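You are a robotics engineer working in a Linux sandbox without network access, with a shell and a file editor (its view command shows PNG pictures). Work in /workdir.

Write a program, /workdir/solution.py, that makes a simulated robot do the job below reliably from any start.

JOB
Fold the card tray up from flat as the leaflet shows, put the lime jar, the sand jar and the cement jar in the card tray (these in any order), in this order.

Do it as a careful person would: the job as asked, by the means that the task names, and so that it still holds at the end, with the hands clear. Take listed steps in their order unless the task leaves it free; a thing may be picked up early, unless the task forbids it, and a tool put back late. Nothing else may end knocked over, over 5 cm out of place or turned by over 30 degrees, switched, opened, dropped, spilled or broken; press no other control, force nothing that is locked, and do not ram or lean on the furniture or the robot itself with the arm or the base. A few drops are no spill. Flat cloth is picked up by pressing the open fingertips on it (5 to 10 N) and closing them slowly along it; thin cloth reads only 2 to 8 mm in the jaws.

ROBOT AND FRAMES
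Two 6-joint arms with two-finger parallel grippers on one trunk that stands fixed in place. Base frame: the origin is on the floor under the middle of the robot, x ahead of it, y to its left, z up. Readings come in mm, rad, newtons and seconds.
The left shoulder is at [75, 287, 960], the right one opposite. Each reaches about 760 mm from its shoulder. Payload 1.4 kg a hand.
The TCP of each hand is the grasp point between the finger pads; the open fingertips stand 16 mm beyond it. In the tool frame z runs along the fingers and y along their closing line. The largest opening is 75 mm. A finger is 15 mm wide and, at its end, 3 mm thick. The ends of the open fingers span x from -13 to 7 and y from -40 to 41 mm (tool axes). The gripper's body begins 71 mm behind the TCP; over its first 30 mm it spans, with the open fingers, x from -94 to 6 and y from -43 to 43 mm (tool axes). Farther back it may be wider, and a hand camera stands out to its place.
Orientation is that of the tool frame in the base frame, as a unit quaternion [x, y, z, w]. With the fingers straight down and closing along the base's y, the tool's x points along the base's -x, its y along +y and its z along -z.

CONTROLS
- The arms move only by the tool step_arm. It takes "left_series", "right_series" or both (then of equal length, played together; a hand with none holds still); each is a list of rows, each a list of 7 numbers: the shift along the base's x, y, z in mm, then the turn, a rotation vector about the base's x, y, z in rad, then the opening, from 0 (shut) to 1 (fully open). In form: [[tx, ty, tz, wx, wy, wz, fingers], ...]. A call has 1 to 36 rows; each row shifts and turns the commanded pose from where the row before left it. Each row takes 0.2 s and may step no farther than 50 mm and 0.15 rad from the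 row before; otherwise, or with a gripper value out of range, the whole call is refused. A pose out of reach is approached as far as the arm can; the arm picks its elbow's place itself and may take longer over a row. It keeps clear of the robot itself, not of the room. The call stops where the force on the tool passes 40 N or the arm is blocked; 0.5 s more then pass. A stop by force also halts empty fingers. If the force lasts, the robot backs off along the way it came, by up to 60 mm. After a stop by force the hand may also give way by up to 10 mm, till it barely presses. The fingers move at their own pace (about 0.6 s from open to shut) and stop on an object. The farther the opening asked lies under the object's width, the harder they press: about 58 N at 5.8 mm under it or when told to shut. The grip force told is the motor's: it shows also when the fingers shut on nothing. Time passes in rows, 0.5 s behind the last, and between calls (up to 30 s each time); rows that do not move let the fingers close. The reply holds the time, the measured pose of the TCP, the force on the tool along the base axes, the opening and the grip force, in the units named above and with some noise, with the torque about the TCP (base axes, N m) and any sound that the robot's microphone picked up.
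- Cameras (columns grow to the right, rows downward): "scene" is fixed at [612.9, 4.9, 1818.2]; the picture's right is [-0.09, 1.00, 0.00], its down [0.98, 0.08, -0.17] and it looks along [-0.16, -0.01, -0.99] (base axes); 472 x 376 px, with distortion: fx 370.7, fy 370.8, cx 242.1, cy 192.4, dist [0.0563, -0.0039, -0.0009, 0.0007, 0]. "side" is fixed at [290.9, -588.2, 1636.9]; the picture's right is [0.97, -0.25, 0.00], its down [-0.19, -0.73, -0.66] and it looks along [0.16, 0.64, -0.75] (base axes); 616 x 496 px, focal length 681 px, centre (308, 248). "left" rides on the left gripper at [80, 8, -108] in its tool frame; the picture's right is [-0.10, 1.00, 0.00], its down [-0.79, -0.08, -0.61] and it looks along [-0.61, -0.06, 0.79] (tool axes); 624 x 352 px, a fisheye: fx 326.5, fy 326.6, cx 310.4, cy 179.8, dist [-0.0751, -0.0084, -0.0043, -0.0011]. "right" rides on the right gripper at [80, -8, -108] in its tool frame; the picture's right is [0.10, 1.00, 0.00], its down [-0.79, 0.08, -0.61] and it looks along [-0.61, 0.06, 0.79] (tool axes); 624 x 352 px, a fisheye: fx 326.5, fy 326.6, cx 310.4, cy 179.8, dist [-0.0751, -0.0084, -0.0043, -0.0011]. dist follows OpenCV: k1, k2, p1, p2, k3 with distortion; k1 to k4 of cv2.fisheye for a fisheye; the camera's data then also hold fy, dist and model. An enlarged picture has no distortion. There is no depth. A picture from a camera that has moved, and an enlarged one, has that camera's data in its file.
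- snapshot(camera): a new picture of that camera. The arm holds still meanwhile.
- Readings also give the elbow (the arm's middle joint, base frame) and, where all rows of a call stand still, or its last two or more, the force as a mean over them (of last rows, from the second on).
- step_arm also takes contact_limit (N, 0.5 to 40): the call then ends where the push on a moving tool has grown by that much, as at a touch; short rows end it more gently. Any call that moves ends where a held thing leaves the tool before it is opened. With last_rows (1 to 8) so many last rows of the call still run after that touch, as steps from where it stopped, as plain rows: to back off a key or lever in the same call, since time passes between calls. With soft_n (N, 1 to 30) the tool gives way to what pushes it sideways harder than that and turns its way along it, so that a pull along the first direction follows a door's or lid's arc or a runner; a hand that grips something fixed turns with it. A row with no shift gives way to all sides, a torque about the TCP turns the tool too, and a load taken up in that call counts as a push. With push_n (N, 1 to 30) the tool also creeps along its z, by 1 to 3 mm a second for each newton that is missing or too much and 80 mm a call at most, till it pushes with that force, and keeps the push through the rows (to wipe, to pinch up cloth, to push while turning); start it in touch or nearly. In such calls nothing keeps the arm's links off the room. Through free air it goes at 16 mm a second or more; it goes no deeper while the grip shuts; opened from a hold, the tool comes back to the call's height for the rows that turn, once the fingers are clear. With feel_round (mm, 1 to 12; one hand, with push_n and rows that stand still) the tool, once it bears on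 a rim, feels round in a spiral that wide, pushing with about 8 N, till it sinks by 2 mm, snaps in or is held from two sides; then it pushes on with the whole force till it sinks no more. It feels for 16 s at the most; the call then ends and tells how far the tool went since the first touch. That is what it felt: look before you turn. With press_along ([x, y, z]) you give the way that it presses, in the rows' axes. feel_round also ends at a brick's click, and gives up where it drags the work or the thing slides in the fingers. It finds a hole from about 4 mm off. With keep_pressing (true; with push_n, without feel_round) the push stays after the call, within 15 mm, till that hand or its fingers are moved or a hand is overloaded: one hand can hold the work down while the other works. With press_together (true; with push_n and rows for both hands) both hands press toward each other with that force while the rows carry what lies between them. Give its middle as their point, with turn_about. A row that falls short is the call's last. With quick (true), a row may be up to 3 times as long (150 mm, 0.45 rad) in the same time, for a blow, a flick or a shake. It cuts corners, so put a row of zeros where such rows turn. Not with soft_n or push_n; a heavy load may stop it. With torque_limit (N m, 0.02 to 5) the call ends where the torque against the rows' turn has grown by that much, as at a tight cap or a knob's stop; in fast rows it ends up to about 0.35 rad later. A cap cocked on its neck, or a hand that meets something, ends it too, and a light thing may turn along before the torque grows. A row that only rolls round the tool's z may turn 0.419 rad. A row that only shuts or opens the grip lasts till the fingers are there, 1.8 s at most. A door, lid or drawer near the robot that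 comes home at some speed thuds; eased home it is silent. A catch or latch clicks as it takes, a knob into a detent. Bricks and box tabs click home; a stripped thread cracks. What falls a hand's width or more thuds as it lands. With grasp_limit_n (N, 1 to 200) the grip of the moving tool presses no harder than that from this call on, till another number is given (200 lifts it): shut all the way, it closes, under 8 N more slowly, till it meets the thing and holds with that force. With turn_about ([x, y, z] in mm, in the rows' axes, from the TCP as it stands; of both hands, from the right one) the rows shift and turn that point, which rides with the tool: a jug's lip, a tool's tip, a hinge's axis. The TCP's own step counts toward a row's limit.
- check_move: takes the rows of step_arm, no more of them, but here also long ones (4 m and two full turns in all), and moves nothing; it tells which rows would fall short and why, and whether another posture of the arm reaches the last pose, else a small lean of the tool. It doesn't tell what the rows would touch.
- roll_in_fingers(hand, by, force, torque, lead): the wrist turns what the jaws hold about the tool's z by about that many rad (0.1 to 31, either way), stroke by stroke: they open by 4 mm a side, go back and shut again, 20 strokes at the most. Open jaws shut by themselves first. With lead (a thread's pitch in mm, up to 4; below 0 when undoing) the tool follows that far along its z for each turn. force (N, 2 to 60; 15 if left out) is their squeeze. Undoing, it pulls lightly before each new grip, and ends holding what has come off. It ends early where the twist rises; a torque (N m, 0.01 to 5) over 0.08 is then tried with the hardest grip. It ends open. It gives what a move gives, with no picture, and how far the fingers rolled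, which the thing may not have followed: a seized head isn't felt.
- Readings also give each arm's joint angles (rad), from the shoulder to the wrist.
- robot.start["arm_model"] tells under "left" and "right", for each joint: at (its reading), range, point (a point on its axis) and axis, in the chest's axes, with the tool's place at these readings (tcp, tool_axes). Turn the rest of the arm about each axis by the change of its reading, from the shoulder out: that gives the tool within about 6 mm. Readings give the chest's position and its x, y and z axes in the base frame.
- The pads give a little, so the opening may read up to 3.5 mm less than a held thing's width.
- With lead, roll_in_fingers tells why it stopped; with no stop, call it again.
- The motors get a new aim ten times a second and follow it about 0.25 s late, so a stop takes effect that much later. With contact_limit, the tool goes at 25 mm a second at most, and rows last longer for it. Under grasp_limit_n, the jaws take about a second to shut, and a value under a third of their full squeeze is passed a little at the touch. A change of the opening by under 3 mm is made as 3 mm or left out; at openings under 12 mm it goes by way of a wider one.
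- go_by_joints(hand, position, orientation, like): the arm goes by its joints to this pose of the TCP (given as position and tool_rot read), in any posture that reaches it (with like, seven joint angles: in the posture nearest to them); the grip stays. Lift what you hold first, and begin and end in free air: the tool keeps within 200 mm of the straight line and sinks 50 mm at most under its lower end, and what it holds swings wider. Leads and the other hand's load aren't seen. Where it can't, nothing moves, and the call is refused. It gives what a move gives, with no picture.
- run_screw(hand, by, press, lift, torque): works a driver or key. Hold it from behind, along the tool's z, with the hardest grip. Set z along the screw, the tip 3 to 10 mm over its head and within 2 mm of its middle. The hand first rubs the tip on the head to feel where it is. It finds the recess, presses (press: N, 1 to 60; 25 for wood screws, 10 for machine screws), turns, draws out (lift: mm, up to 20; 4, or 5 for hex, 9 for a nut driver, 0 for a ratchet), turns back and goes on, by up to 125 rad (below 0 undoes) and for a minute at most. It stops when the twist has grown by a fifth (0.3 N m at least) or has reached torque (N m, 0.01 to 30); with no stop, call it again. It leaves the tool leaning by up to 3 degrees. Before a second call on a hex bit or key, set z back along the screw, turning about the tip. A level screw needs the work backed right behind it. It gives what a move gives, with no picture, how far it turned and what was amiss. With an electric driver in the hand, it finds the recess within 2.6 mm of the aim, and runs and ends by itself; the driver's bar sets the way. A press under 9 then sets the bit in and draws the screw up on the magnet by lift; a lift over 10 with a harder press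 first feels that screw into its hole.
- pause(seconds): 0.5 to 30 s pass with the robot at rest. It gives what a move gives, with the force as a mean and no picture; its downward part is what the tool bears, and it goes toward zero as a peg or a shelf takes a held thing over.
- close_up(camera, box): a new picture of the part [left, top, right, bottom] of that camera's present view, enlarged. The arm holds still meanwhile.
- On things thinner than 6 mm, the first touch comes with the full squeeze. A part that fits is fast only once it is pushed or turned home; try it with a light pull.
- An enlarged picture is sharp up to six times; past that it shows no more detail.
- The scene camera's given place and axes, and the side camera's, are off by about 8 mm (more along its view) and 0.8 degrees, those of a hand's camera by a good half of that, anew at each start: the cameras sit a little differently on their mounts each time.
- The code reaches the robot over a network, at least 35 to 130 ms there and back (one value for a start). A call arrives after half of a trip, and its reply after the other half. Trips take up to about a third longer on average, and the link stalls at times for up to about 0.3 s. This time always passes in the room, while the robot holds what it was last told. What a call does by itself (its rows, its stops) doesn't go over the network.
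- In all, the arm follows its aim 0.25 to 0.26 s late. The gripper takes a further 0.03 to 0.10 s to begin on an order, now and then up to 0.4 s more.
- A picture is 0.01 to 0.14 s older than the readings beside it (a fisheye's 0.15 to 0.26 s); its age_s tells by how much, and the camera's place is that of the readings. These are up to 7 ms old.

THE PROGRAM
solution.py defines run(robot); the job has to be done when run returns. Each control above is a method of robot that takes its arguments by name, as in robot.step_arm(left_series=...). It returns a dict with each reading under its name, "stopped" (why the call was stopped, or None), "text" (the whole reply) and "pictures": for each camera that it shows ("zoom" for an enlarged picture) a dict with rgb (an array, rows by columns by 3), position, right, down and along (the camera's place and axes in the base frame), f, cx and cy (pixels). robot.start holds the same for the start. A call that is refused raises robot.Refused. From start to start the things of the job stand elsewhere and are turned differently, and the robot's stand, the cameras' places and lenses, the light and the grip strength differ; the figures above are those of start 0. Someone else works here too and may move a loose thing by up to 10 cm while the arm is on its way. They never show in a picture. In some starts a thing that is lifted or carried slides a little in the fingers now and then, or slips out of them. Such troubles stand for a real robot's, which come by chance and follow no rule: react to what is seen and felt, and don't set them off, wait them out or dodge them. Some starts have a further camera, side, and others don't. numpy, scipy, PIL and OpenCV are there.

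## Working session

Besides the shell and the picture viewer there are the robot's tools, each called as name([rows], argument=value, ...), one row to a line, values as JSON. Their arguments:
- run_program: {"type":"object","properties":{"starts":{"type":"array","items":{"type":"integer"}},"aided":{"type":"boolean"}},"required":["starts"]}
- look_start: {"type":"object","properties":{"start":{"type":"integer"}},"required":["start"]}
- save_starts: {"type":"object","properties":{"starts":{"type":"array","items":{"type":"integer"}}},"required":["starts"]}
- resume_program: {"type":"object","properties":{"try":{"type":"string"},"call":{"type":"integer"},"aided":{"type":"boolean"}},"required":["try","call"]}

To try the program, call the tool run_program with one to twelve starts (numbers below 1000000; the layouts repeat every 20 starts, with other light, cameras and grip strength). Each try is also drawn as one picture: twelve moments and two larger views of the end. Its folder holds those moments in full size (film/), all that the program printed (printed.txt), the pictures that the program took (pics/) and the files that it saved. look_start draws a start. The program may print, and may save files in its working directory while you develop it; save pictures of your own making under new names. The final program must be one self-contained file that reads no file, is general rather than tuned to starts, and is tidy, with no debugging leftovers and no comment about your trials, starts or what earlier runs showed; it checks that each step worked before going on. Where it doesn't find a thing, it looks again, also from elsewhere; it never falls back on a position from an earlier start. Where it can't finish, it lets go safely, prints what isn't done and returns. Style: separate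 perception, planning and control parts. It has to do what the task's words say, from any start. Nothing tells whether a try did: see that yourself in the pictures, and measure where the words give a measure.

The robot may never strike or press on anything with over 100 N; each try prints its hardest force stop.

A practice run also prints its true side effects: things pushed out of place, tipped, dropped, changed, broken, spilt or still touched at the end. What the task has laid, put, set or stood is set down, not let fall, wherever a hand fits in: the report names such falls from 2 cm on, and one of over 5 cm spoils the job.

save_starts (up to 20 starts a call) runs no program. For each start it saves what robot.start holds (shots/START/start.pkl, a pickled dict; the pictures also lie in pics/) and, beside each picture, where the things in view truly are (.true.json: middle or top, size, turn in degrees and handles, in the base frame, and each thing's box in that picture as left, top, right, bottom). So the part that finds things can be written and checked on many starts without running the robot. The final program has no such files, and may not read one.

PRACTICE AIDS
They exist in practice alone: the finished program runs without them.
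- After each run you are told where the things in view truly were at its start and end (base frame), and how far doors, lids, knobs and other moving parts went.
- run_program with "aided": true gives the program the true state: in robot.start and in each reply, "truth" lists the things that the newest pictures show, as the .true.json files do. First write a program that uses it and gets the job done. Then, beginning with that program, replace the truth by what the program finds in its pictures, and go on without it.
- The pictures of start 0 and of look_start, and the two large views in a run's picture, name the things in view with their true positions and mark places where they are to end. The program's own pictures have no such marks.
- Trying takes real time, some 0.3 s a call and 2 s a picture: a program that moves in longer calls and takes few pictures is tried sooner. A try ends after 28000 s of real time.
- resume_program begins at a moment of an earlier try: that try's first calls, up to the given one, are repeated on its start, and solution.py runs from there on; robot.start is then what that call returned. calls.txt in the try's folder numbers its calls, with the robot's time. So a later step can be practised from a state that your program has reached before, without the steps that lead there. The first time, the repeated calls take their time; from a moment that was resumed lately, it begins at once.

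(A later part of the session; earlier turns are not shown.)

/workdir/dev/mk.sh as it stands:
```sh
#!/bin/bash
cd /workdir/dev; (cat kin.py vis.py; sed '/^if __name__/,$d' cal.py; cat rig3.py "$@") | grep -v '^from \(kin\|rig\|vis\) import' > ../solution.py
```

```bash
cd /workdir && wc -l src/*.py && cat src/mk.sh && cat src/a_base.py src/b_see.py src/c_see2.py
```

```text
  231 src/a_base.py
  188 src/b_see.py
  119 src/c_see2.py
  297 src/d_plan.py
  174 src/e_ctl.py
  437 src/f_job.py
  109 src/z_hooks.py
 1555 total
#!/bin/bash
# mk.sh final | mk.sh CHEAT STOP_AT TRIES
cd /workdir/src
if [ "$1" = final ]; then cat [a-f]_*.py > ../solution.py
else (cat [a-f]_*.py; echo "CHEAT=${1:-0}; STOP_AT=${2:-99}; TRIES=dict(tries=${3:-4})"; cat z_hooks.py) > ../solution.py; fi
python3 -m py_compile ../solution.py; python3 -m pyflakes ../solution.py 2>/dev/null | head
"""Fold a roll-end card tray up from its flat blank and stand three jars in it.

Lengths are in mm, forces in N, moments in N m and angles in degrees (joint angles in rad).
The tray's frame lies on the table under the middle of its floor: u runs across the tray, away
from the robot, and v along it, to the robot's left. su = +1 names the back wall and -1 the front
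wall; sv = +1 names the left end and -1 the right end.
"""
import re
from dataclasses import dataclass, field, replace
from itertools import product

import cv2
import numpy as np
from scipy.optimize import least_squares
from scipy.spatial.transform import Rotation


class Trouble(Exception):
    """A step did not go as planned."""


# ======================================================================================
# Geometry
# ======================================================================================

TABLE = 740.0
U, V, Z = np.eye(3)
DOWN = np.diag([-1.0, 1.0, -1.0])
norm = np.linalg.norm


def sind(angle):
    return np.sin(np.radians(angle))


def cosd(angle):
    return np.cos(np.radians(angle))


def rotation(vector):
    return cv2.Rodrigues(np.array(vector, float))[0]


def rotation_vector(matrix):
    return Rotation.from_matrix(matrix).as_rotvec()


def turn(axis, angle):
    return rotation(axis * np.radians(angle))


def squared_up(matrix):
    left, _, right = np.linalg.svd(np.array(matrix, float))
    return left @ right


class Frame:
    """A rigid placement; calling it takes points from its own axes to the outer ones."""

    def __init__(self, pos=(0, 0, 0), rot=np.eye(3)):
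        self.pos, self.rot = np.array(pos, float), rot

    def __call__(self, points):
        return np.asarray(points, float) @ self.rot.T + self.pos

    def __matmul__(self, other):
        return Frame(self(other.pos), self.rot @ other.rot)

    def inverse(self):
        return Frame(-self.pos @ self.rot, self.rot.T)

    def nudged(self, change):
        """Shifted by change[:3] and turned about its origin by change[3:] degrees."""
        return Frame(self.pos + change[:3], rotation(np.radians(change[3:])) @ self.rot)

    @staticmethod
    def hinged(point, rot):
        return Frame(point - rot @ point, rot)

    @staticmethod
    def on_table(x, y, yaw=0.0):
        return Frame((x, y, TABLE), turn(Z, yaw))


# ======================================================================================
# Models of the tray and of the arms
# ======================================================================================

CARD = 3.0
WALL_HINGE, WALL_HEIGHT = 66.5, 58.0
EAR_HINGE = 105.0
FLAP_END = 231.6
JAR_RADIUS, JAR_HEIGHT, LID_HEIGHT, DISH_FLOOR = 22.5, 66.0, 12.0, 4.0


def cut_panels():
    """Name -> (parent, hinge point, hinge axis, corners on the flat blank), parents first."""
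    def strip(near, near_half, far, far_half):
        return np.array([(near_half, near), (far_half, far), (-far_half, far), (-near_half, near)])

    panels = {'floor': (None, None, None, strip(-108.5, WALL_HINGE, 108.5, WALL_HINGE))}
    for su in (1, -1):
        panels['wall', su] = ('floor', (su * WALL_HINGE, 0), -su * V,
                              strip(WALL_HINGE, 105.9, 124.4, 105.9)[:, ::-1] * (su, 1))
    ear = np.array([(70, EAR_HINGE), (122.4, EAR_HINGE), (120, 143), (107, 167.4), (70, 167.4)])
    for sv in (1, -1):
        for su in (1, -1):
            panels['ear', su, sv] = (('wall', su), (0, sv * EAR_HINGE), sv * U, ear * (su, sv))
        parent = 'floor'
        for part, shape in (('outer', (108.5, 68, 166.5, 68)), ('top', (166.5, 64, 173, 64)),
                            ('inner', (173, 63.8, 229, 60.8))):
            panels[part, sv] = (parent, (0, sv * shape[0]), sv * U, strip(*shape) * (1, sv))
            parent = (part, sv)
    return panels


def rim_points(panels, spacing=5.0):
    """Points round every panel, with their directions along the rim and their panels' numbers."""
    points, tangents, owners = [], [], []
    for number, (_, _, _, corners) in enumerate(panels.values()):
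        for a, b in zip(corners, np.roll(corners, -1, 0)):
            count = max(1, round(norm(b - a) / spacing))
            points += [(*(a + (b - a) * (k + 0.5) / count), CARD / 2) for k in range(count)]
            tangents += [(*(b - a) / norm(b - a), 0)] * count
            owners += [number] * count
    return np.array(points), np.array(tangents), np.array(owners)


PANELS = cut_panels()
RIM, RIM_TANGENT, RIM_OWNER = rim_points(PANELS)


@dataclass(frozen=True)
class Tray:
    """Where the tray lies, and how far each of its creases is folded."""
    x: float
    y: float
    yaw: float = 0.0
    folds: dict = field(default_factory=dict)

    @property
    def frame(self):
        return Frame.on_table(self.x, self.y, self.yaw)

    def fold(self, *name):
        return self.folds.get(name, 0.0)

    def folded(self, changes):
        return replace(self, folds={**self.folds, **changes})

    def panel_frames(self):
        frames = {'floor': self.frame}
        for name, (parent, point, axis, _) in PANELS.items():
            if parent:
                crease = Frame.hinged(np.array([*point, CARD / 2]), turn(axis, self.fold(*name)))
                frames[name] = frames[parent] @ crease
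        return list(frames.values())

    def place(self, points, owners):
        """Points of the flat blank, carried to where their panels now are."""
        frames = self.panel_frames()
        rot, pos = np.array([f.rot for f in frames]), np.array([f.pos for f in frames])
        return np.einsum('nij,...nj->...ni', rot[owners], points) + pos[owners]


class ArmModel:
    """An arm's kinematics, with its joints' give and the errors that calibration finds."""
    JOINTS = [0, 1, 3, 4, 5, 6]
    LINK_MASS = np.array([0, 1.4, 0.98, 0.47, 0.4, 0.75])
    STIFFNESS = np.array([80, 80, 80, 10, 10, 10.0])
    FLEX = np.radians([0.13, 0.06, 0.14, 0.35, 0.42, 0.3])
    STICKING = np.radians([0.15, 0.38, 0.33, 0.22, 0.26, 0.23])
    # Errors, six each: joint zeros, camera mount, sag per N m, shoulder mount, backlash.
    USUAL_ERRORS = np.array([[0] * 6, [0] * 6, [0, 0, 0.3, 0.5, 0.3, 0.1], [0] * 6, [0] * 6])
    ERROR_SPREAD = np.array([[2] * 6, [5, 5, 5, 0.4, 0.4, 0.4], [0.01, 0.05, 0.1, 0.2, 0.3, 0.1],
                             [15, 15, 10, 1, 1, 1], [0.15] * 6])

    def __init__(self, start, hand):
        model = start['arm_model'][hand]
        chest = Frame(start['chest position'], np.array(start['chest axes'], float).T)
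        self.zero = np.array(model['at'])[self.JOINTS]
        self.low, self.high = np.array(model['range'], float)[self.JOINTS].T
        self.low[2] = max(self.low[2], np.radians(22))  # short of the stretched elbow
        self.points = chest(np.array(model['point'])[self.JOINTS])
        axes = np.array(model['axis'])[self.JOINTS] @ chest.rot.T
        self.axes = axes / norm(axes, axis=1, keepdims=True)
        self.tool = chest @ Frame(model['tcp'], squared_up(np.transpose(model['tool_axes'])))
        tool = Frame(start[hand + '_position'],
                     Rotation.from_quat(start[hand + '_tool_rot']).as_matrix())
        self.mount = tool.inverse() @ camera_frame(start['pictures'][hand])
        self.errors = self.USUAL_ERRORS.copy()

    def chain(self, q):
        """The tool's frame as the robot reads it, and each joint's place and axis."""
        link, points, axes = Frame(), [], []
        for point, axis, angle in zip(self.points, self.axes, q - self.zero):
            points.append(link(point))
            axes.append(link.rot @ axis)
            link = link @ Frame.hinged(point, rotation(axis * angle))
        return link @ self.tool, np.array(points), np.array(axes)

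    def weight_torques(self, q):
        tool, points, axes = self.chain(q)
        centres = np.r_[points[1:2], (points[1:5] + points[2:6]) / 2, [tool((-40, 0, -100))]]
        levers = [self.LINK_MASS[i:] @ (centres[i:] - points[i]) for i in range(6)]
        return -9.81e-3 * np.cross(axes, levers)[:, 2]

    def true_tool(self, q, errors=None, torques=None, heading=0):
        zeros, _, sag, shoulder, backlash = self.errors if errors is None else errors
        torques = self.weight_torques(q) if torques is None else torques
        tool = self.chain(q + np.radians(zeros + sag * torques + backlash * heading))[0]
        origin = Frame(self.points[0])
        return origin.nudged(shoulder) @ origin.inverse() @ tool

    def true_mount(self, errors=None):
        return self.mount.nudged((self.errors if errors is None else errors)[1])

    def solve(self, target, q):
        """Joint angles near q that truly bring the tool to target, and by how much they miss."""
        for _ in range(40):
            now = self.true_tool(q)
            miss = np.r_[target.pos - now.pos, 200 * rotation_vector(target.rot @ now.rot.T)]
            if norm(miss) < 0.03:
                break
            tool, points, axes = self.chain(q)
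            jacobian = np.r_[np.cross(axes, tool.pos - points).T, 200 * axes.T]
            step = np.linalg.solve(jacobian.T @ jacobian + 25 * np.eye(6), jacobian.T @ miss)
            q = np.clip(q + step * min(1, 0.4 / np.abs(step).max()), self.low, self.high)
        return q, norm(miss)


# ======================================================================================
# Perception
# ======================================================================================

def camera_frame(picture):
    axes = np.transpose([picture['right'], picture['down'], picture['along']])
    return Frame(picture['position'], squared_up(axes))


class View:
    """A picture, its lens, and the frame from which it was truly taken."""
    DARK = 0.55

    def __init__(self, picture, frame=None):
        self.frame = frame or camera_frame(picture)
        self.model, self.dist = picture.get('model'), picture.get('dist')
        self.focal = np.array([picture['f'], picture.get('fy', picture['f'])])
        self.centre = np.array([picture['cx'], picture['cy']])
        self.rgb = np.asarray(picture['rgb'], np.float32)
        smooth = cv2.GaussianBlur(self.rgb, (0, 0), 0.8)
        self.grey = smooth.mean(-1)
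        self.warmth = (smooth[..., 0] - smooth[..., 2]) / (smooth.sum(-1) + 30)
        # Card is +1, the table -1, and the robot's dark parts, which may hide either, are 0.
        lit = self.grey > self.DARK * np.percentile(self.grey, 85)
        levels = np.clip(self.warmth[lit] * 500 + 50, 0, 200).astype(np.uint8)
        divide = (cv2.threshold(levels, 0, 255, cv2.THRESH_OTSU)[0] - 50) / 500
        cardness = np.clip((self.warmth - divide) / 0.04, -1, 1)
        self.cardness = np.where(lit | (cardness > 0), cardness, 0).astype(np.float32)

    def through_lens(self, local):
        x, y, depth = np.moveaxis(local, -1, 0)
        if self.model == 'fisheye':
            radius = np.hypot(x, y) + 1e-9
            angle = np.arctan2(radius, depth)
            bend = np.polyval([*self.dist[::-1], 1], np.minimum(angle, 1.25) ** 2)
            x, y = x * angle * bend / radius, y * angle * bend / radius
        else:
            x, y = x / depth, y / depth
            if self.model == 'radial':
                k1, k2, p1, p2, k3 = self.dist
                r2 = x * x + y * y
                bend = np.polyval([k3, k2, k1, 1], r2)
                x, y = (x * bend + 2 * p1 * x * y + p2 * (r2 + 2 * x * x),
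                        y * bend + p1 * (r2 + 2 * y * y) + 2 * p2 * x * y)
        return np.stack([x, y], -1) * self.focal + self.centre

    def pixels(self, points, frame=None):
        return self.through_lens((frame or self.frame).inverse()(points))

    @staticmethod
    def read(image, pixels, outside=np.nan):
        flat = pixels.reshape(-1, pixels.shape[-2], 2).astype(np.float32)
        values = cv2.remap(image, flat, None, cv2.INTER_LINEAR, borderValue=(outside,) * 3)
        return values.reshape(pixels.shape[:-1] + image.shape[2:])


def rim_faces():
    return RIM + np.array([-CARD / 2 * Z, CARD / 2 * Z])[:, None]


def silhouette(view, tray):
    """The mask of what the tray covers in this view."""
    mask = np.zeros(view.grey.shape, np.uint8)
    for face in view.pixels(tray.place(rim_faces(), RIM_OWNER)):
        for number in range(len(PANELS)):
            corners = np.round(face[RIM_OWNER == number] * 16).astype(np.int32)
            cv2.fillPoly(mask, [corners], 1, shift=4)
    return cv2.morphologyEx(mask, cv2.MORPH_CLOSE, np.ones((7, 7), np.uint8))


def contour(view, tray):
    """The rim points that stand out against the background: points on the blank, their panels,
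    their pixels and the outward normals in the picture."""
    faces = rim_faces()
    pixels = view.pixels(tray.place(faces, RIM_OWNER))
    along = view.pixels(tray.place(faces[0] + RIM_TANGENT, RIM_OWNER)) - pixels[0]
    normals = along[:, ::-1] * (1, -1) / (norm(along, axis=1, keepdims=True) + 1e-9)
    mask = silhouette(view, tray).astype(np.float32)
    found = []
    for outward in (normals, -normals):
        face = (((pixels[1] - pixels[0]) * outward).sum(1) > 0).astype(int)
        index = np.arange(len(RIM))
        spots = pixels[face, index]
        beyond = view.read(mask, spots + np.array([2.0, 6.0])[:, None, None] * outward, 0)
        free = np.flatnonzero(beyond.max(0) < 0.5)
        found.append((faces[face, index][free], RIM_OWNER[free], spots[free], outward[free]))
    return [np.concatenate(part) for part in zip(*found)]


def search_place(view, tray, span, swing):
    """The tray's best place within span mm and swing degrees, on a coarse and then a fine grid."""
    for step, yaw_step in ((16.0, 6.0), (4.0, 1.5)):
        points, owners, _, normals = contour(view, tray)
        points, normals = tray.place(points, owners)[::2], normals[::2]
        slopes = [((view.pixels(points + axis) - view.pixels(points)) * normals).sum(1)
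                  for axis in (U, V)]
        outward = np.transpose([*slopes, np.zeros(len(points))])
        outward *= step / (norm(outward, axis=1, keepdims=True) + 1e-9)
        inside, outside = tray.frame.inverse()([points - outward, points + outward])
        shifts = np.arange(-round(span / step), round(span / step) + 1) * step
        grid = np.array(list(product(shifts, shifts, [0])))
        choices = []
        for change in np.arange(-round(swing / yaw_step), round(swing / yaw_step) + 1) * yaw_step:
            frame = replace(tray, yaw=tray.yaw + change).frame
            card, ground = (view.read(view.cardness, view.pixels(frame(side) + grid[:, None]), 0)
                            for side in (inside, outside))
            scores = (card - ground).sum(1) - 0.01 * (norm(grid, axis=1) + abs(change))
            choices.append((scores.max(), *grid[scores.argmax(), :2], change))
        _, dx, dy, change = max(choices)
        tray = replace(tray, x=tray.x + dx, y=tray.y + dy, yaw=tray.yaw + change)
        span, swing = step, yaw_step
    return tray


def search_fold(view, tray, name, angles):
    """The tray with this crease at whichever of the angles covers the card in the picture best."""
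    expected = tray.fold(*name)

    def score(angle):
        covered = view.cardness[silhouette(view, tray.folded({name: angle})) > 0].sum()
        return covered - 1.5 * abs(angle - expected)

    return tray.folded({name: float(max(angles, key=score))})


@dataclass
class Edges:
    """Rim points of the blank, each with the edge in the picture that it belongs to."""
    points: np.ndarray
    owners: np.ndarray
    pixels: np.ndarray
    normals: np.ndarray
    looked_for: int

    def misfit(self, view, tray, frame=None):
        placed = view.pixels(tray.place(self.points, self.owners), frame)
        return ((placed - self.pixels) * self.normals).sum(1)

    def only(self, keep):
        return Edges(self.points[keep], self.owners[keep], self.pixels[keep], self.normals[keep],
                     self.looked_for)


def match_edges(view, tray, reach):
    """Looks across the tray's contour, up to reach pixels, for the step from card to table."""
    points, owners, spots, normals = contour(view, tray)
    offsets = np.arange(-reach - 2, reach + 2.1, 0.5)
    lines = spots[:, None] + offsets[None, :, None] * normals[:, None]
    warmth, grey = view.read(view.warmth, lines), view.read(view.grey, lines)
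    drops = np.nan_to_num(warmth[:, :-8] - warmth[:, 8:])
    drops[~(grey[:, 8:] > 0.75 * grey[:, :-8])] = 0
    rows = np.arange(len(points))[:, None]
    window = np.clip(drops.argmax(1)[:, None] + np.arange(-1, 10), 0, len(offsets) - 1)
    weights = np.maximum(0, -np.diff(np.nan_to_num(warmth[rows, window]))) ** 2 + 1e-12
    offset = (weights * (offsets[window[:, :-1]] + 0.25)).sum(1) / weights.sum(1)
    in_sight = np.abs(view.read(view.cardness, lines[:, [0, -1]], 0)).min(1) > 0.3
    edges = Edges(points, owners, spots + offset[:, None] * normals, normals, int(in_sight.sum()))
    return edges.only(drops.max(1) > 0.045)


def fit_edges(view, tray, place_spread, camera_spread, fold_spread=None, reaches=(10, 5, 3, 3)):
    """Adjusts the tray's place, the camera's frame and the named creases to the edges in the
    picture, each within about its spread. Gives the tray and the edges that agree with it."""
    names = list(fold_spread or {})
    spread = np.r_[place_spread, camera_spread, [fold_spread[name] for name in names]]
    first_tray, first_frame = tray, view.frame

    def adjusted(scaled):
        change = scaled * spread
        folds = {name: first_tray.fold(*name) + step for name, step in zip(names, change[9:])}
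        x, y, yaw = change[:3] + (first_tray.x, first_tray.y, first_tray.yaw)
        return Tray(x, y, yaw, {**first_tray.folds, **folds}), first_frame.nudged(change[3:9])

    scaled = np.zeros(len(spread))
    for reach in reaches:
        edges = match_edges(view, tray, reach)
        scale = max(0.6, reach / 5)

        def residuals(values):
            misfit = edges.misfit(view, *adjusted(values))
            softened = np.sign(misfit) * scale * np.sqrt(np.log1p((misfit / scale) ** 2))
            return np.r_[softened, values]

        scaled = least_squares(residuals, scaled, method='lm', xtol=1e-3, ftol=1e-3).x
        tray, view.frame = adjusted(scaled)
    return tray, edges.only(np.abs(edges.misfit(view, tray)) < 1.5)


def find_tray(view, tray, span, creases):
    """The tray within span mm of where it was last, or None. creases names those that may have
    changed, each with the angles to try."""
    camera_spread = (0, 0, 1.5, 0.2, 0.2, 0)
    tray = search_place(view, tray, span, swing=span / 8)
    for name, angles in creases.items():
        tray = search_fold(view, tray, name, angles)
    fold_spread = {name: 4.0 for name in {**tray.folds, **creases}}
    tray, edges = fit_edges(view, tray, (10, 10, 3), camera_spread, fold_spread)
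    return tray if len(edges.points) >= max(25, 0.6 * edges.looked_for) else None


def find_fingertips(views, model):
    """The open fingertips in the hand's camera: their places on the tool and their pixels.
    They are the only dark thing there that stays put in all the views."""
    steady = np.median([view.rgb.max(-1) for view in views], 0).astype(np.float32)
    tips, zoom = np.array([[6, -39.3, 15.5], [6, 39.3, 15.5]]), 8
    pixels = []
    for expected in views[0].pixels(tips, model.mount):
        left, top = expected.astype(int) - 40
        patch = cv2.resize(steady[top:top + 90, left:left + 80], None, fx=zoom, fy=zoom,
                           interpolation=cv2.INTER_CUBIC)
        dark = (patch < np.percentile(patch, (8, 65)).mean()).astype(np.uint8)
        _, labels, stats, _ = cv2.connectedComponentsWithStats(dark)
        rows, columns = np.nonzero(labels == 1 + stats[1:, cv2.CC_STAT_AREA].argmax())
        middle = columns[rows < rows.min() + 2.5 * zoom].mean() + 0.5
        pixels.append((left + middle / zoom - 0.5, top + rows.min() / zoom - 0.5))
    plausible = norm(np.array(pixels) - views[0].pixels(tips, model.mount), axis=1) < 25
    return tips[plausible], np.array(pixels)[plausible]


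@dataclass
class Sighting:
    """The flat blank's edges as a hand's camera saw them at these joint angles."""
    view: View
    edges: Edges
    q: np.ndarray
    heading: np.ndarray


def fit_arm(model, tray, sightings, fingertips=None):
    """Sets the model's errors so that it explains the sightings; gives the misfit in pixels."""
    torques = [model.weight_torques(seen.q) for seen in sightings]
    points = [tray.place(seen.edges.points, seen.edges.owners) for seen in sightings]

    def errors_of(scaled):
        return model.USUAL_ERRORS + scaled.reshape(5, 6) * model.ERROR_SPREAD

    def misfits(errors):
        mount = model.true_mount(errors)
        for seen, torque, placed in zip(sightings, torques, points):
            frame = model.true_tool(seen.q, errors, torque, seen.heading) @ mount
            yield ((seen.view.pixels(placed, frame) - seen.edges.pixels) * seen.edges.normals).sum(1)

    def residuals(scaled):
        errors = errors_of(scaled)
        parts = [0.4 * misfit for misfit in misfits(errors)] + [scaled]
        if fingertips is not None:
            placed = sightings[0].view.pixels(fingertips[0], model.true_mount(errors))
            parts.append((placed - fingertips[1]).ravel() / 0.15)
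        return np.concatenate(parts)

    start = ((model.errors - model.USUAL_ERRORS) / model.ERROR_SPREAD).ravel()
    model.errors = errors_of(least_squares(residuals, start, method='lm', ftol=1e-4).x)
    return np.array([np.sqrt(np.mean(misfit ** 2)) for misfit in misfits(model.errors)])


def from_above(view, image, xs, ys, height):
    """The image as a map of the level plane at this height over the table; rows run along x."""
    grid = np.stack(np.meshgrid(xs, ys, [TABLE + height], indexing='ij'), -1)[:, :, 0]
    return view.read(image, view.pixels(grid))


LID_TINTS = {'lime': (1, -1, 0), 'sand': (0, 1, -1), 'cement': (-1, 0, 1)}


def find_jar(view, name, near, span):
    """Where the jar with this lid stands upright within span mm of near, or None."""
    tint = np.log(view.rgb + 8) @ np.float32(LID_TINTS[name])
    level = DISH_FLOOR + JAR_HEIGHT - LID_HEIGHT / 2
    xs, ys = (np.arange(middle - span, middle + span, 2.0) for middle in near)
    radius = np.hypot(*np.mgrid[-32:33:2, -32:33:2])
    disc, ring = (12 < radius) & (radius < 21), (26 < radius) & (radius < 32)
    excess = np.fmax(from_above(view, tint - np.median(tint), xs, ys, level), 0)
    match = cv2.filter2D(excess, -1, disc / disc.sum() - 0.5 * ring / ring.sum())
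    row, column = np.unravel_index(match.argmax(), match.shape)
    if match.max() < 0.15:
        return None
    centre, offsets = np.array([xs[row], ys[column], TABLE + level]), np.arange(-8, 8.1, 0.5)
    rays = np.array([(cosd(angle), sind(angle), 0) for angle in range(0, 360, 8)])
    for _ in range(2):
        sight = view.frame.pos - centre
        rim = JAR_RADIUS + np.abs(rays @ sight) / sight[2] * LID_HEIGHT / 2
        values = view.read(tint, view.pixels(centre + rays[:, None] * (rim[:, None] + offsets)[..., None]))
        drops = np.nan_to_num(values[:, :-6] - values[:, 6:])
        clear = drops.max(1) > 0.1
        if clear.mean() < 0.6:
            return None
        found, terms = offsets[3:-3][drops.argmax(1)][clear], (rays + Z)[clear]
        fit = least_squares(lambda change: terms @ change - found, np.zeros(3), loss='cauchy')
        centre[:2] += fit.x[:2]
    is_round = (np.abs(fit.fun) < 2).sum() > 0.6 * len(rays) and abs(fit.x[2]) < 3.5
    return centre[:2] if is_round else None


def find_clutter(view, tray, jars):
    """The points behind the flat blank, apart from the jars' dish, where the table is not bare."""
    xs, ys = np.arange(tray.x, 640, 2.0), np.arange(-150, 560, 2.0)
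    grey = np.log(cv2.GaussianBlur(from_above(view, view.grey, xs, ys, 0), (0, 0), 1.2) + 5)
    slope = np.hypot(*np.gradient(grey))
    rows, columns = np.nonzero(slope > 0.015)
    points = np.c_[xs[rows], ys[columns]]
    on_blank = np.abs(tray.frame.inverse()(np.c_[points, np.zeros(len(points))])[:, :2])
    apart = (on_blank > (WALL_HINGE + WALL_HEIGHT + 14, FLAP_END + 14)).any(1)
    for jar in jars:
        apart &= norm(points - jar, axis=1) > 95
    return points[apart]
```

```bash
cd /workdir && cat src/d_plan.py src/e_ctl.py
```

```text
# ======================================================================================
# Planning (aims are in the tray's frame unless said otherwise)
# ======================================================================================

NOTHING = np.zeros(3)
FULLY_OPEN = 75.0
HAND_AT = {1: 'left', -1: 'right'}
HAND_CORNERS = np.array([(-94, -65, -71), (-94, 65, -71), (6, -65, -71), (6, 65, -71),
                         (102, 0, -108), (-44, 0, -240)])
TRUNK_FRONT = 165.0
TABLE_TOP = Frame.on_table(0, 0)
CARRYING = 85.0


@dataclass(frozen=True)
class Aim:
    """Where the fingertips are to be and what they are to bear down with. finger picks the tip
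    on the tool's +y or -y side, or 0 for their middle. grip, if given, is the opening to ask
    for while the jaws are expected to stand at width."""
    tip: np.ndarray
    rot: np.ndarray
    width: float = 0.0
    force: np.ndarray = field(default_factory=NOTHING.copy)
    moment: np.ndarray = field(default_factory=NOTHING.copy)
    finger: int = 0
    grip: float = None

    @property
    def offset(self):
        return np.array([-1, self.finger * self.width / 2, 16])

    @property
    def tool(self):
        return Frame(self.tip - self.rot @ self.offset, self.rot)

    @property
    def holding(self):
        return self.but(grip=0.0)

    def but(self, **changes):
        return replace(self, **changes)

    def shifted(self, shift):
        return self.but(tip=self.tip + shift)

    def for_finger(self, finger):
        return self.shifted(self.rot[:, 1] * (finger - self.finger) * self.width / 2).but(finger=finger)

    def placed(self, frame):
        return self.but(tip=frame(self.tip), rot=frame.rot @ self.rot,
                        force=frame.rot @ self.force, moment=frame.rot @ self.moment)

    def way_to(self, goal, step, turn_step):
        """Evenly spaced aims from this one to goal."""
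        here = self.for_finger(goal.finger)
        twist = rotation_vector(goal.rot @ here.rot.T)
        count = int(np.ceil(max(1, norm(goal.tip - here.tip) / step, norm(twist) / turn_step,
                                norm(goal.force - here.force) / 2.5,
                                abs(goal.finger * (goal.width - here.width)) / 8) - 1e-6))
        return [goal.but(rot=rotation(twist * share) @ here.rot,
                         **{name: getattr(here, name) * (1 - share) + getattr(goal, name) * share
                            for name in ('tip', 'width', 'force', 'moment')})
                for share in np.arange(1, count + 1) / count]


def posture_for(model, aims, frame, q):
    """The joint angles at the last of these aims, or None if the arm can't take one of them."""
    for aim in aims:
        tool = aim.placed(frame).tool
        q, miss = model.solve(tool, q)
        room = np.minimum(q - model.low, model.high - q).min()
        if miss > 1 or room < 0.03 or tool(HAND_CORNERS)[:, 0].min() < TRUNK_FRONT:
            return None
    return q


def park_aim(sv):
    """Out of the scene camera's way, in the base frame."""
    return Aim(np.array([270, 470 if sv > 0 else -420, 985.0]), DOWN, FULLY_OPEN)


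def across(sv, tilt, lean=0.0):
    """Jaws that close across the tray, for the hand at end sv: tilted out over that end, with
    its camera outside, and leaning toward the robot."""
    return turn(V, -lean) @ turn(U, -sv * tilt) @ turn(Z, -sv * 90) @ DOWN


def calibration_aims(model, sv, tray, q, count=12):
    """Varied postures from which this hand's camera sees the flat blank."""
    choices = []
    for roll, lean, tilt, distance, v in product((-80, -40, 0, 40, 80), (-25, -5, 15), (-5, 15, 35),
                                                 (220, 310), (-20 * sv, 90 * sv)):
        rot = turn(U, -sv * tilt) @ turn(V, lean) @ turn(Z, roll) @ DOWN
        tip = v * V - rot @ (np.array([-0.42, 0, 0.9]) * distance + model.mount.pos - 16 * Z)
        aim = Aim(tip, rot, FULLY_OPEN)
        extent = np.r_[[tip], aim.tool(HAND_CORNERS)]
        looks_down = (rot @ model.mount.rot)[2, 2] < -0.5
        if looks_down and extent[:, 2].min() > 100 and extent[:, 0].max() < 170:
            posture = posture_for(model, [aim], tray.frame, q)
            if posture is not None:
                choices.append((aim, posture))
    if len(choices) < 6:
        raise Trouble('the blank is out of sight of the hand')
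    picked = [min(choices, key=lambda choice: norm(choice[1] - q))]
    for _ in range(min(count, len(choices)) - 1):
        picked.append(max(choices, key=lambda choice: min(norm(choice[1] - p) for _, p in picked)))
    tour = []
    while picked:
        aim, q = picked.pop(int(np.argmin([norm(posture - q) for _, posture in picked])))
        tour.append(aim)
    return tour


@dataclass
class Bench:
    """What bounds the tray's place on the table."""
    nearest_x: float
    clutter: np.ndarray
    jars: dict

    def spot(self, x, y, jar_gap):
        """The free place nearest to (x, y), with the tray's middle jar_gap left of the jars."""
        x = max(x, self.nearest_x)
        y = max([y] + [jar[1] + jar_gap for jar in self.jars.values() if abs(jar[0] - x) < 160])
        in_line = np.sort(self.clutter[np.abs(self.clutter[:, 1] - y) < FLAP_END, 0])
        if len(in_line) > 30:
            x = min(x, in_line[30] - WALL_HINGE - 22)
        return x, y


def look_aim(sv, u=0.0):
    """A hand over its own end of the tray, with the whole tray before its camera."""
    return Aim(np.array([u, sv * 190, 135.0]), across(sv, 10), FULLY_OPEN)


WATCH_AIM = Aim(np.array([-20, 310, 160.0]), across(1, 22), FULLY_OPEN)


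class Pry:
    """Lifting a long wall off the table: one fingertip pins its crease, the other one closes
    on its edge, and the hand tilts inward about the first."""
    OPEN, LANDING, CREASE, START_TILT = 70.0, 59.0, 67.0, -4.0

    def __init__(self, su, angle):
        self.su, self.angle = su, angle
        self.press = np.interp(angle, (5, 30), (19, 14)) - 2 * (su < 0)
        self.span = WALL_HEIGHT * cosd(angle) + CARD / 2 * sind(angle) - 3

    def aim(self, u, tilt=START_TILT, width=OPEN, press=0.0, drag=0.0, height=0.0):
        rot = turn(V, -self.su * tilt) @ across(1, 0)
        return Aim(np.array([self.su * u, 0, CARD + height]), rot, width,
                   np.array([-self.su * drag, 0, -press]), finger=-int(np.sign(rot[0, 1] * self.su)))

    def hover(self, height):
        return self.aim(self.LANDING, height=height)

    def overview(self):
        return self.aim(self.LANDING, 8, height=110)

    def extremes(self):
        return [self.overview(), self.hover(45), self.clamp()[-1], wall_grip(self.su, 110).shifted(self.su * 12 * U)]

    def land(self):
        return [self.hover(4)] + [self.aim(self.LANDING, press=press) for press in (2, self.press)]

    def clamp(self):
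        width = self.span - (2.5 if self.angle < 5 else 5)
        return [self.aim(self.LANDING + creep, width=w, press=self.press)
                for w, creep in zip(np.linspace(self.OPEN, width, 6)[1:], (0, 1, 3, 5, 8))]

    def lift(self):
        """A flat wall would slip out of jaws that follow it, so they only squeeze a raised one."""
        top, grip = (30, None) if self.angle < 5 else (38, 0.0)
        return [self.aim(self.CREASE, tilt, self.clamp()[-1].width,
                         np.interp(tilt, (20, 30, 40), (22, 15, 11)),
                         np.interp(tilt, (20, 40), (2, 0))).but(grip=grip)
                for tilt in np.r_[self.START_TILT, 2:top:5, top]]

    def let_go(self):
        return [self.lift()[-1].but(width=self.OPEN, force=-5 * Z, grip=None),
                self.aim(self.CREASE, -3, press=3)]

    def gather(self):
        """From about 30 degrees on, shutting the jaws is enough to stand the wall up."""
        return [self.aim(self.LANDING + 3, width=width, press=self.press)
                for width in np.arange(self.OPEN - 4, self.span + 5, -4)]


def wall_grip(su, height, tilt=0.0, press=0.0, moment=0.0, v=0.0, rot=across(1, 0)):
    """Shut jaws on a long wall at this height up it, folding it inward by tilt from upright.
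    They press down enough that the moment doesn't tip the tray."""
    fold = turn(V, -su * tilt)
    tip = np.array([su * WALL_HINGE, v, CARD / 2]) + fold @ (height * Z)
    return Aim(tip, fold @ rot, 0.0, -(press + moment / (2e-3 * WALL_HINGE)) * Z, -su * moment * V)


def overfold_aims(su, height, top):
    """Card keeps only about two thirds of a fold, so a wall is folded far past upright."""
    return [wall_grip(su, height, tilt, 3, moment)
            for tilt, moment in ((0, 0.3), (top / 2, 0.65), (top - 18, 0.9), (top, 0.9))]


def hold_aim(sv, tilt=0.0, press=14.0):
    """The hand that holds the front wall, at its far part, while end sv is made up."""
    return wall_grip(-1, 7.5, tilt, press, v=-sv * 80, rot=across(-sv, 15))


def ear_aims(su, sv, wall_angle, top=156):
    """Shut fingers sweep an ear round its crease, and back out: (above, sweep, retreat)."""
    def aim(angle, height=32.0, push=1.0):
        radius = np.interp(angle, (50, 90), (48, 42))
        flank = np.interp(angle, (70, 110), (9.5, -9.5))
        u = WALL_HINGE + 45 * cosd(wall_angle) - radius * sind(angle) + flank
        v = EAR_HINGE + radius * cosd(angle) + 14
        return Aim(np.array([su * u, sv * v, height]), across(sv, 30, 3), 0.0,
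                   -push * np.array([su * cosd(angle), sv * sind(angle), 0]))

    return ([aim(-35, 110, 0), aim(-35, 70, 0)],
            [aim(-35, push=0)] + [aim(angle) for angle in np.linspace(-15, top, 12)],
            [aim(top - 25, push=0), aim(top - 50, push=0), aim(top - 75, 37, 0), aim(top - 75, 90, 0)])


def along(sv, finger, v, z, tilt, width, inward=0.0, up=0.0, u=-4.0):
    """Jaws that close along the tray at end sv; finger is 1 for the outer tip, -1 for the inner."""
    rot = turn(U, -sv * tilt) @ turn(V, -18) @ DOWN
    return Aim(np.array([u, sv * v, z]), rot, width, np.array([0, -sv * inward, up]), finger=finger * sv)


def scoop_aims(sv):
    """The outer finger goes under the lifted end flap: (above, under)."""
    def aim(v, z, tilt):
        return along(sv, 1, v, z, tilt, FULLY_OPEN, u=-25)

    return [aim(244, 100, 22), aim(244, 28, 22)], [aim(242, 11, 22), aim(215, 11, 28), aim(215, 14, 28)]


def raise_aims(sv):
    """It swings the flap up and creases the wall top, on a wide arc: (arc, retreat)."""
    arc = ((208, 37, 27, 75, 1.0, 0.8, -25), (191, 63, 25, 75, 1.2, 0.7, -20),
           (167, 82, 25, 75, 1.4, 0.5, -15), (140, 90, 25, 75, 1.6, 0, -10),
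           (115, 90, 25, 75, 1.8, 0, -8), (95, 87, 25, 60, 2.2, -1, -8), (78, 80, 25, 50, 2, -3, -8))
    retreat = ((100, 95, 25, 60), (135, 100, 25, 75), (180, 105, 25, 75), (190, 150, 25, 75))
    return [along(sv, 1, *row) for row in arc], [along(sv, 1, *row, u=-8) for row in retreat]


def upright_aims(sv):
    """Shut fingers push the back wall upright from behind: (above, push, retreat)."""
    def aim(u, z, push=0.0):
        return Aim(np.array([u, sv * 92, z]), across(sv, 35, 8), 0.0, -push * U)

    return ([aim(80, 130), aim(100, 78)], [aim(100, 42), aim(75, 42, 1.2)],
            [aim(92, 42), aim(92, 78), aim(80, 130)])


def roll_aims(sv, tray):
    """The inner finger rolls the flap over the ears and down the inside: (above, roll)."""
    roll = ((150, 90, 25, 56, 1, 0), (125, 92, 25, 56, 1.5, 0), (97, 90, 25, 56, 2.2, -1.2),
            (76, 82, 22, 56, 2.2, -3.5), (71, 62, 12, 52, 1, -5), (72, 44, 4, 44, 0, -4),
            (76, 28, 0, 37, -1, -3), (85, 18, 0, 28, -1, -2), (95, 15, 0, 17, 0, -1))
    _, v, z = tray.frame.inverse()(tray.panel_frames()[list(PANELS).index(('inner', sv))]((0, sv * FLAP_END, 0)))
    behind = max(abs(v), 160) + 18
    return ([along(sv, -1, behind + 5, 140, 25, 56), along(sv, -1, behind, np.clip(z - 8, 72, 92), 25, 56)],
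            [along(sv, -1, *row) for row in roll])


def free_slot(taken):
    """The place in the tray for the next jar, the farthest from the right hand first."""
    slots = [(-6, 50), (16, 0), (-6, -50)] + list(product((-22, 28, 3), range(60, -61, -10)))
    for slot in slots:
        if all(norm(at - slot) > 2 * JAR_RADIUS + 4 for at in taken):
            return slot
    raise Trouble('there is no room for the jar')


def jar_aim(place, floor, roll, tilt, back=0.0):
    """Open jaws round a jar's shoulder, or back mm short of it, in the frame that place is in."""
    rot = turn(Z, roll) @ turn(V, -tilt) @ DOWN
    middle = np.array([*place, floor + JAR_HEIGHT - LID_HEIGHT])
    return Aim(middle + rot[:, 2] * (12 - back), rot, 68.0)


def jar_grasp(model, q, place, others, tray, slot):
    """The roll and tilt of a grasp that clears the other jars and can reach into the slot."""
    def clears(roll):
        offsets = [turn(Z, -roll)[:2, :2] @ (other - place) for other in others]
        return all(norm(np.maximum(0, (abs(a - 8) - 26, abs(abs(b) - 38) - 7))) > JAR_RADIUS + 4
                   for a, b in offsets)

    for tilt, roll in product((15, 0, 28, 38), (45, 90, 0, 68, 22, -25, -50, -80)):
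        grasp, put = jar_aim(place, DISH_FLOOR, roll, tilt), jar_aim(slot, CARD, 90, tilt)
        take = [jar_aim(place, DISH_FLOOR, roll, tilt, 75), grasp, grasp.shifted(CARRYING * Z)]
        if (clears(roll) and posture_for(model, take, TABLE_TOP, q) is not None
                and posture_for(model, [put.shifted(CARRYING * Z), put], tray.frame, q) is not None):
            return roll, tilt
    raise Trouble('no grasp reaches this jar')


# ======================================================================================
# Control: the arms and the cameras
# ======================================================================================

BASE = Frame()
NO_GRIP_LIMIT = 200


class Link:
    """Calls to the robot, and the newest of its readings."""

    def __init__(self, robot):
        self.robot, self.readings, self.clicks = robot, dict(robot.start), 0

    def call(self, control, **arguments):
        try:
            reply = getattr(self.robot, control)(**arguments)
        except self.robot.Refused as refusal:
            raise Trouble(f'{control} was refused: {refusal}') from refusal
        self.readings.update(reply)
        heard = [line for line in reply['text'].splitlines() if line.startswith('heard')]
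        self.clicks += sum(line.count('click') for line in heard)
        return reply


class Arm:
    """Moves one hand through aims. The joints are soft, so a force is made by commanding the
    pose that lies as far beyond the aim as the joints give under that force."""

    def __init__(self, link, sv):
        self.link, self.sv, self.name = link, sv, HAND_AT[sv]
        self.model, self.other = ArmModel(link.robot.start, self.name), None
        self.command = self.model.chain(self.joints)[0]
        self.drop_aim()

    @property
    def joints(self):
        return np.array(self.link.readings[self.name + '_joint angles'])[self.model.JOINTS]

    @property
    def width(self):
        return self.link.readings[self.name + '_width']

    @property
    def grip_force(self):
        return self.link.readings[self.name + '_finger_force']

    @property
    def tool(self):
        return self.model.true_tool(self.joints - self.model.FLEX * self.torques)

    @property
    def holds_jar(self):
        return abs(self.width - 2 * JAR_RADIUS) < 7 and self.grip_force > 8

    def drop_aim(self):
        """The next move starts from where the hand is, whatever it was aiming at."""
        self.q, self.heading, self.torques = self.joints, np.zeros(6), np.zeros(6)
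        self.aim = Aim(self.tool((-1, 0, 16)), self.tool.rot, self.width)

    def can_reach(self, frame, aims):
        return posture_for(self.model, aims, frame, self.q) is not None

    def move(self, frame, aims, step=35.0, turn_step=0.13, hold=0, **options):
        model, plan = self.model, []
        aim, q, heading = self.aim, self.q, self.heading
        for goal in aims:
            for aim in aim.way_to(goal.placed(frame), step, turn_step):
                last_q, (q, miss) = q, model.solve(aim.tool, q)
                if miss > 20:
                    raise Trouble(f'the {self.name} arm does not reach that far')
                heading = np.clip(heading + (q - last_q) / np.radians(0.2), -1, 1)
                tool, points, axes = model.chain(q)
                torques = np.cross(axes, tool(aim.offset) - points) @ aim.force / 1000 + axes @ aim.moment
                give = torques / model.STIFFNESS + model.FLEX * torques + model.STICKING * heading
                plan.append((model.chain(q + give)[0], aim.width if aim.grip is None else aim.grip))
        self.aim, self.q, self.heading, self.torques = aim, q, heading, torques
        self.play(plan + plan[-1:] * hold, **options)

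    def play(self, plan, carrying=False, **options):
        """Sends (command, opening) pairs. Card that glides out of the jaws ends a call like a
        dropped thing; unless something is being carried, the move goes on from there."""
        while plan:
            rows, reached = [], []
            for number, (command, opening) in enumerate(plan):
                shift = command.pos - self.command.pos
                twist = rotation_vector(command.rot @ self.command.rot.T)
                parts = int(np.ceil(max(1e-9, norm(shift) / 49, norm(twist) / 0.149)))
                if len(rows) + parts > 36:
                    break
                row = [*shift / parts, *twist / parts, np.clip(opening / FULLY_OPEN, 0, 1)]
                rows += [[float(value) for value in row]] * parts
                reached += [number + 1] * parts
                self.command = command
            reply = self.link.call('step_arm', **{self.name + '_series': rows}, **options)
            glided = re.search(r'row (\d+).*left the tool', reply['stopped'] or '')
            short = 'out of reach' in reply['text']
            for arm in (self, self.other) if reply['stopped'] else (self,) * short:
                arm.command = arm.model.chain(arm.joints)[0]
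            if glided and not carrying:
                reached = reached[:int(glided[1])]
                self.other.press_again()
            elif reply['stopped'] or short:
                self.drop_aim()
                raise Trouble(reply['stopped'] or f'the {self.name} arm fell short')
            plan = plan[reached[-1]:]

    def press_again(self):
        """A stop of either hand takes both commands back to where the hands are."""
        aim, self.aim = self.aim, self.aim.but(force=NOTHING)
        if aim.force.any():
            self.move(BASE, [aim])

    def hover(self, frame, aims, **options):
        """Moves through free air and comes to rest; the next move makes up for the sag there."""
        self.move(frame, aims, **options)
        for _ in range(5):
            before = self.joints
            self.link.call('pause', seconds=0.5)
            if np.abs(self.joints - before).max() < 0.004:
                break
        self.command = self.model.chain(self.joints + self.model.STICKING * self.heading)[0]

    def set_jaws(self, width, rows=3, **options):
        self.aim = self.aim.for_finger(0).but(width=width, grip=None)
        self.play([(self.command, width)] * rows, **options)

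    def rise(self):
        """Straight up till it is clear of the tray, then up and a little toward its shoulder."""
        height = self.aim.tip[2] - TABLE
        if height < 120:
            clear = self.aim.shifted(max(0, 85 - height) * Z)
            home = (self.model.points[0] - clear.tip) * (1, 1, 0)
            pull = np.clip(norm(home) - 380, 0, 40) * home / norm(home)
            self.hover(BASE, [clear, clear.shifted(pull + (TABLE + 125 - clear.tip[2]) * Z)], step=20)

    def withdraw(self):
        """Opens and rises from wherever it is, whatever it was pressing with."""
        opening = np.clip(self.width + 20, 40, FULLY_OPEN)
        for _ in range(3):
            self.drop_aim()
            try:
                self.move(BASE, [self.aim.but(width=opening)], hold=3, grasp_limit_n=NO_GRIP_LIMIT)
                return self.rise()
            except Trouble:
                continue

    def park(self):
        if norm(self.aim.tip - park_aim(self.sv).tip) > 1:
            self.rise()
            self.hover(BASE, [park_aim(self.sv)], step=45)


class Cameras:
    def __init__(self, link):
        self.link, self.correction = link, Frame()
        self.scene = View(link.robot.start['pictures']['scene'])

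    def in_hand(self, arm):
        picture = self.link.call('snapshot', camera=arm.name)['pictures'][arm.name]
        return View(picture, arm.tool @ arm.model.true_mount())

    def overhead(self, x=None, y=None, span=None):
        """The scene camera's whole view, or a close-up of span mm round (x, y)."""
        if span is None:
            picture = self.link.call('snapshot', camera='scene')['pictures']['scene']
        else:
            ring = [(x + span * cosd(a), y + span * sind(a), TABLE + 30) for a in range(0, 360, 30)]
            pixels = np.clip(self.scene.pixels(ring), 0, self.scene.grey.shape[::-1])
            box = [int(edge) for edge in (*pixels.min(0), *pixels.max(0))]
            picture = self.link.call('close_up', camera='scene', box=box)['pictures']['zoom']
        return View(picture, self.correction @ camera_frame(picture))
```

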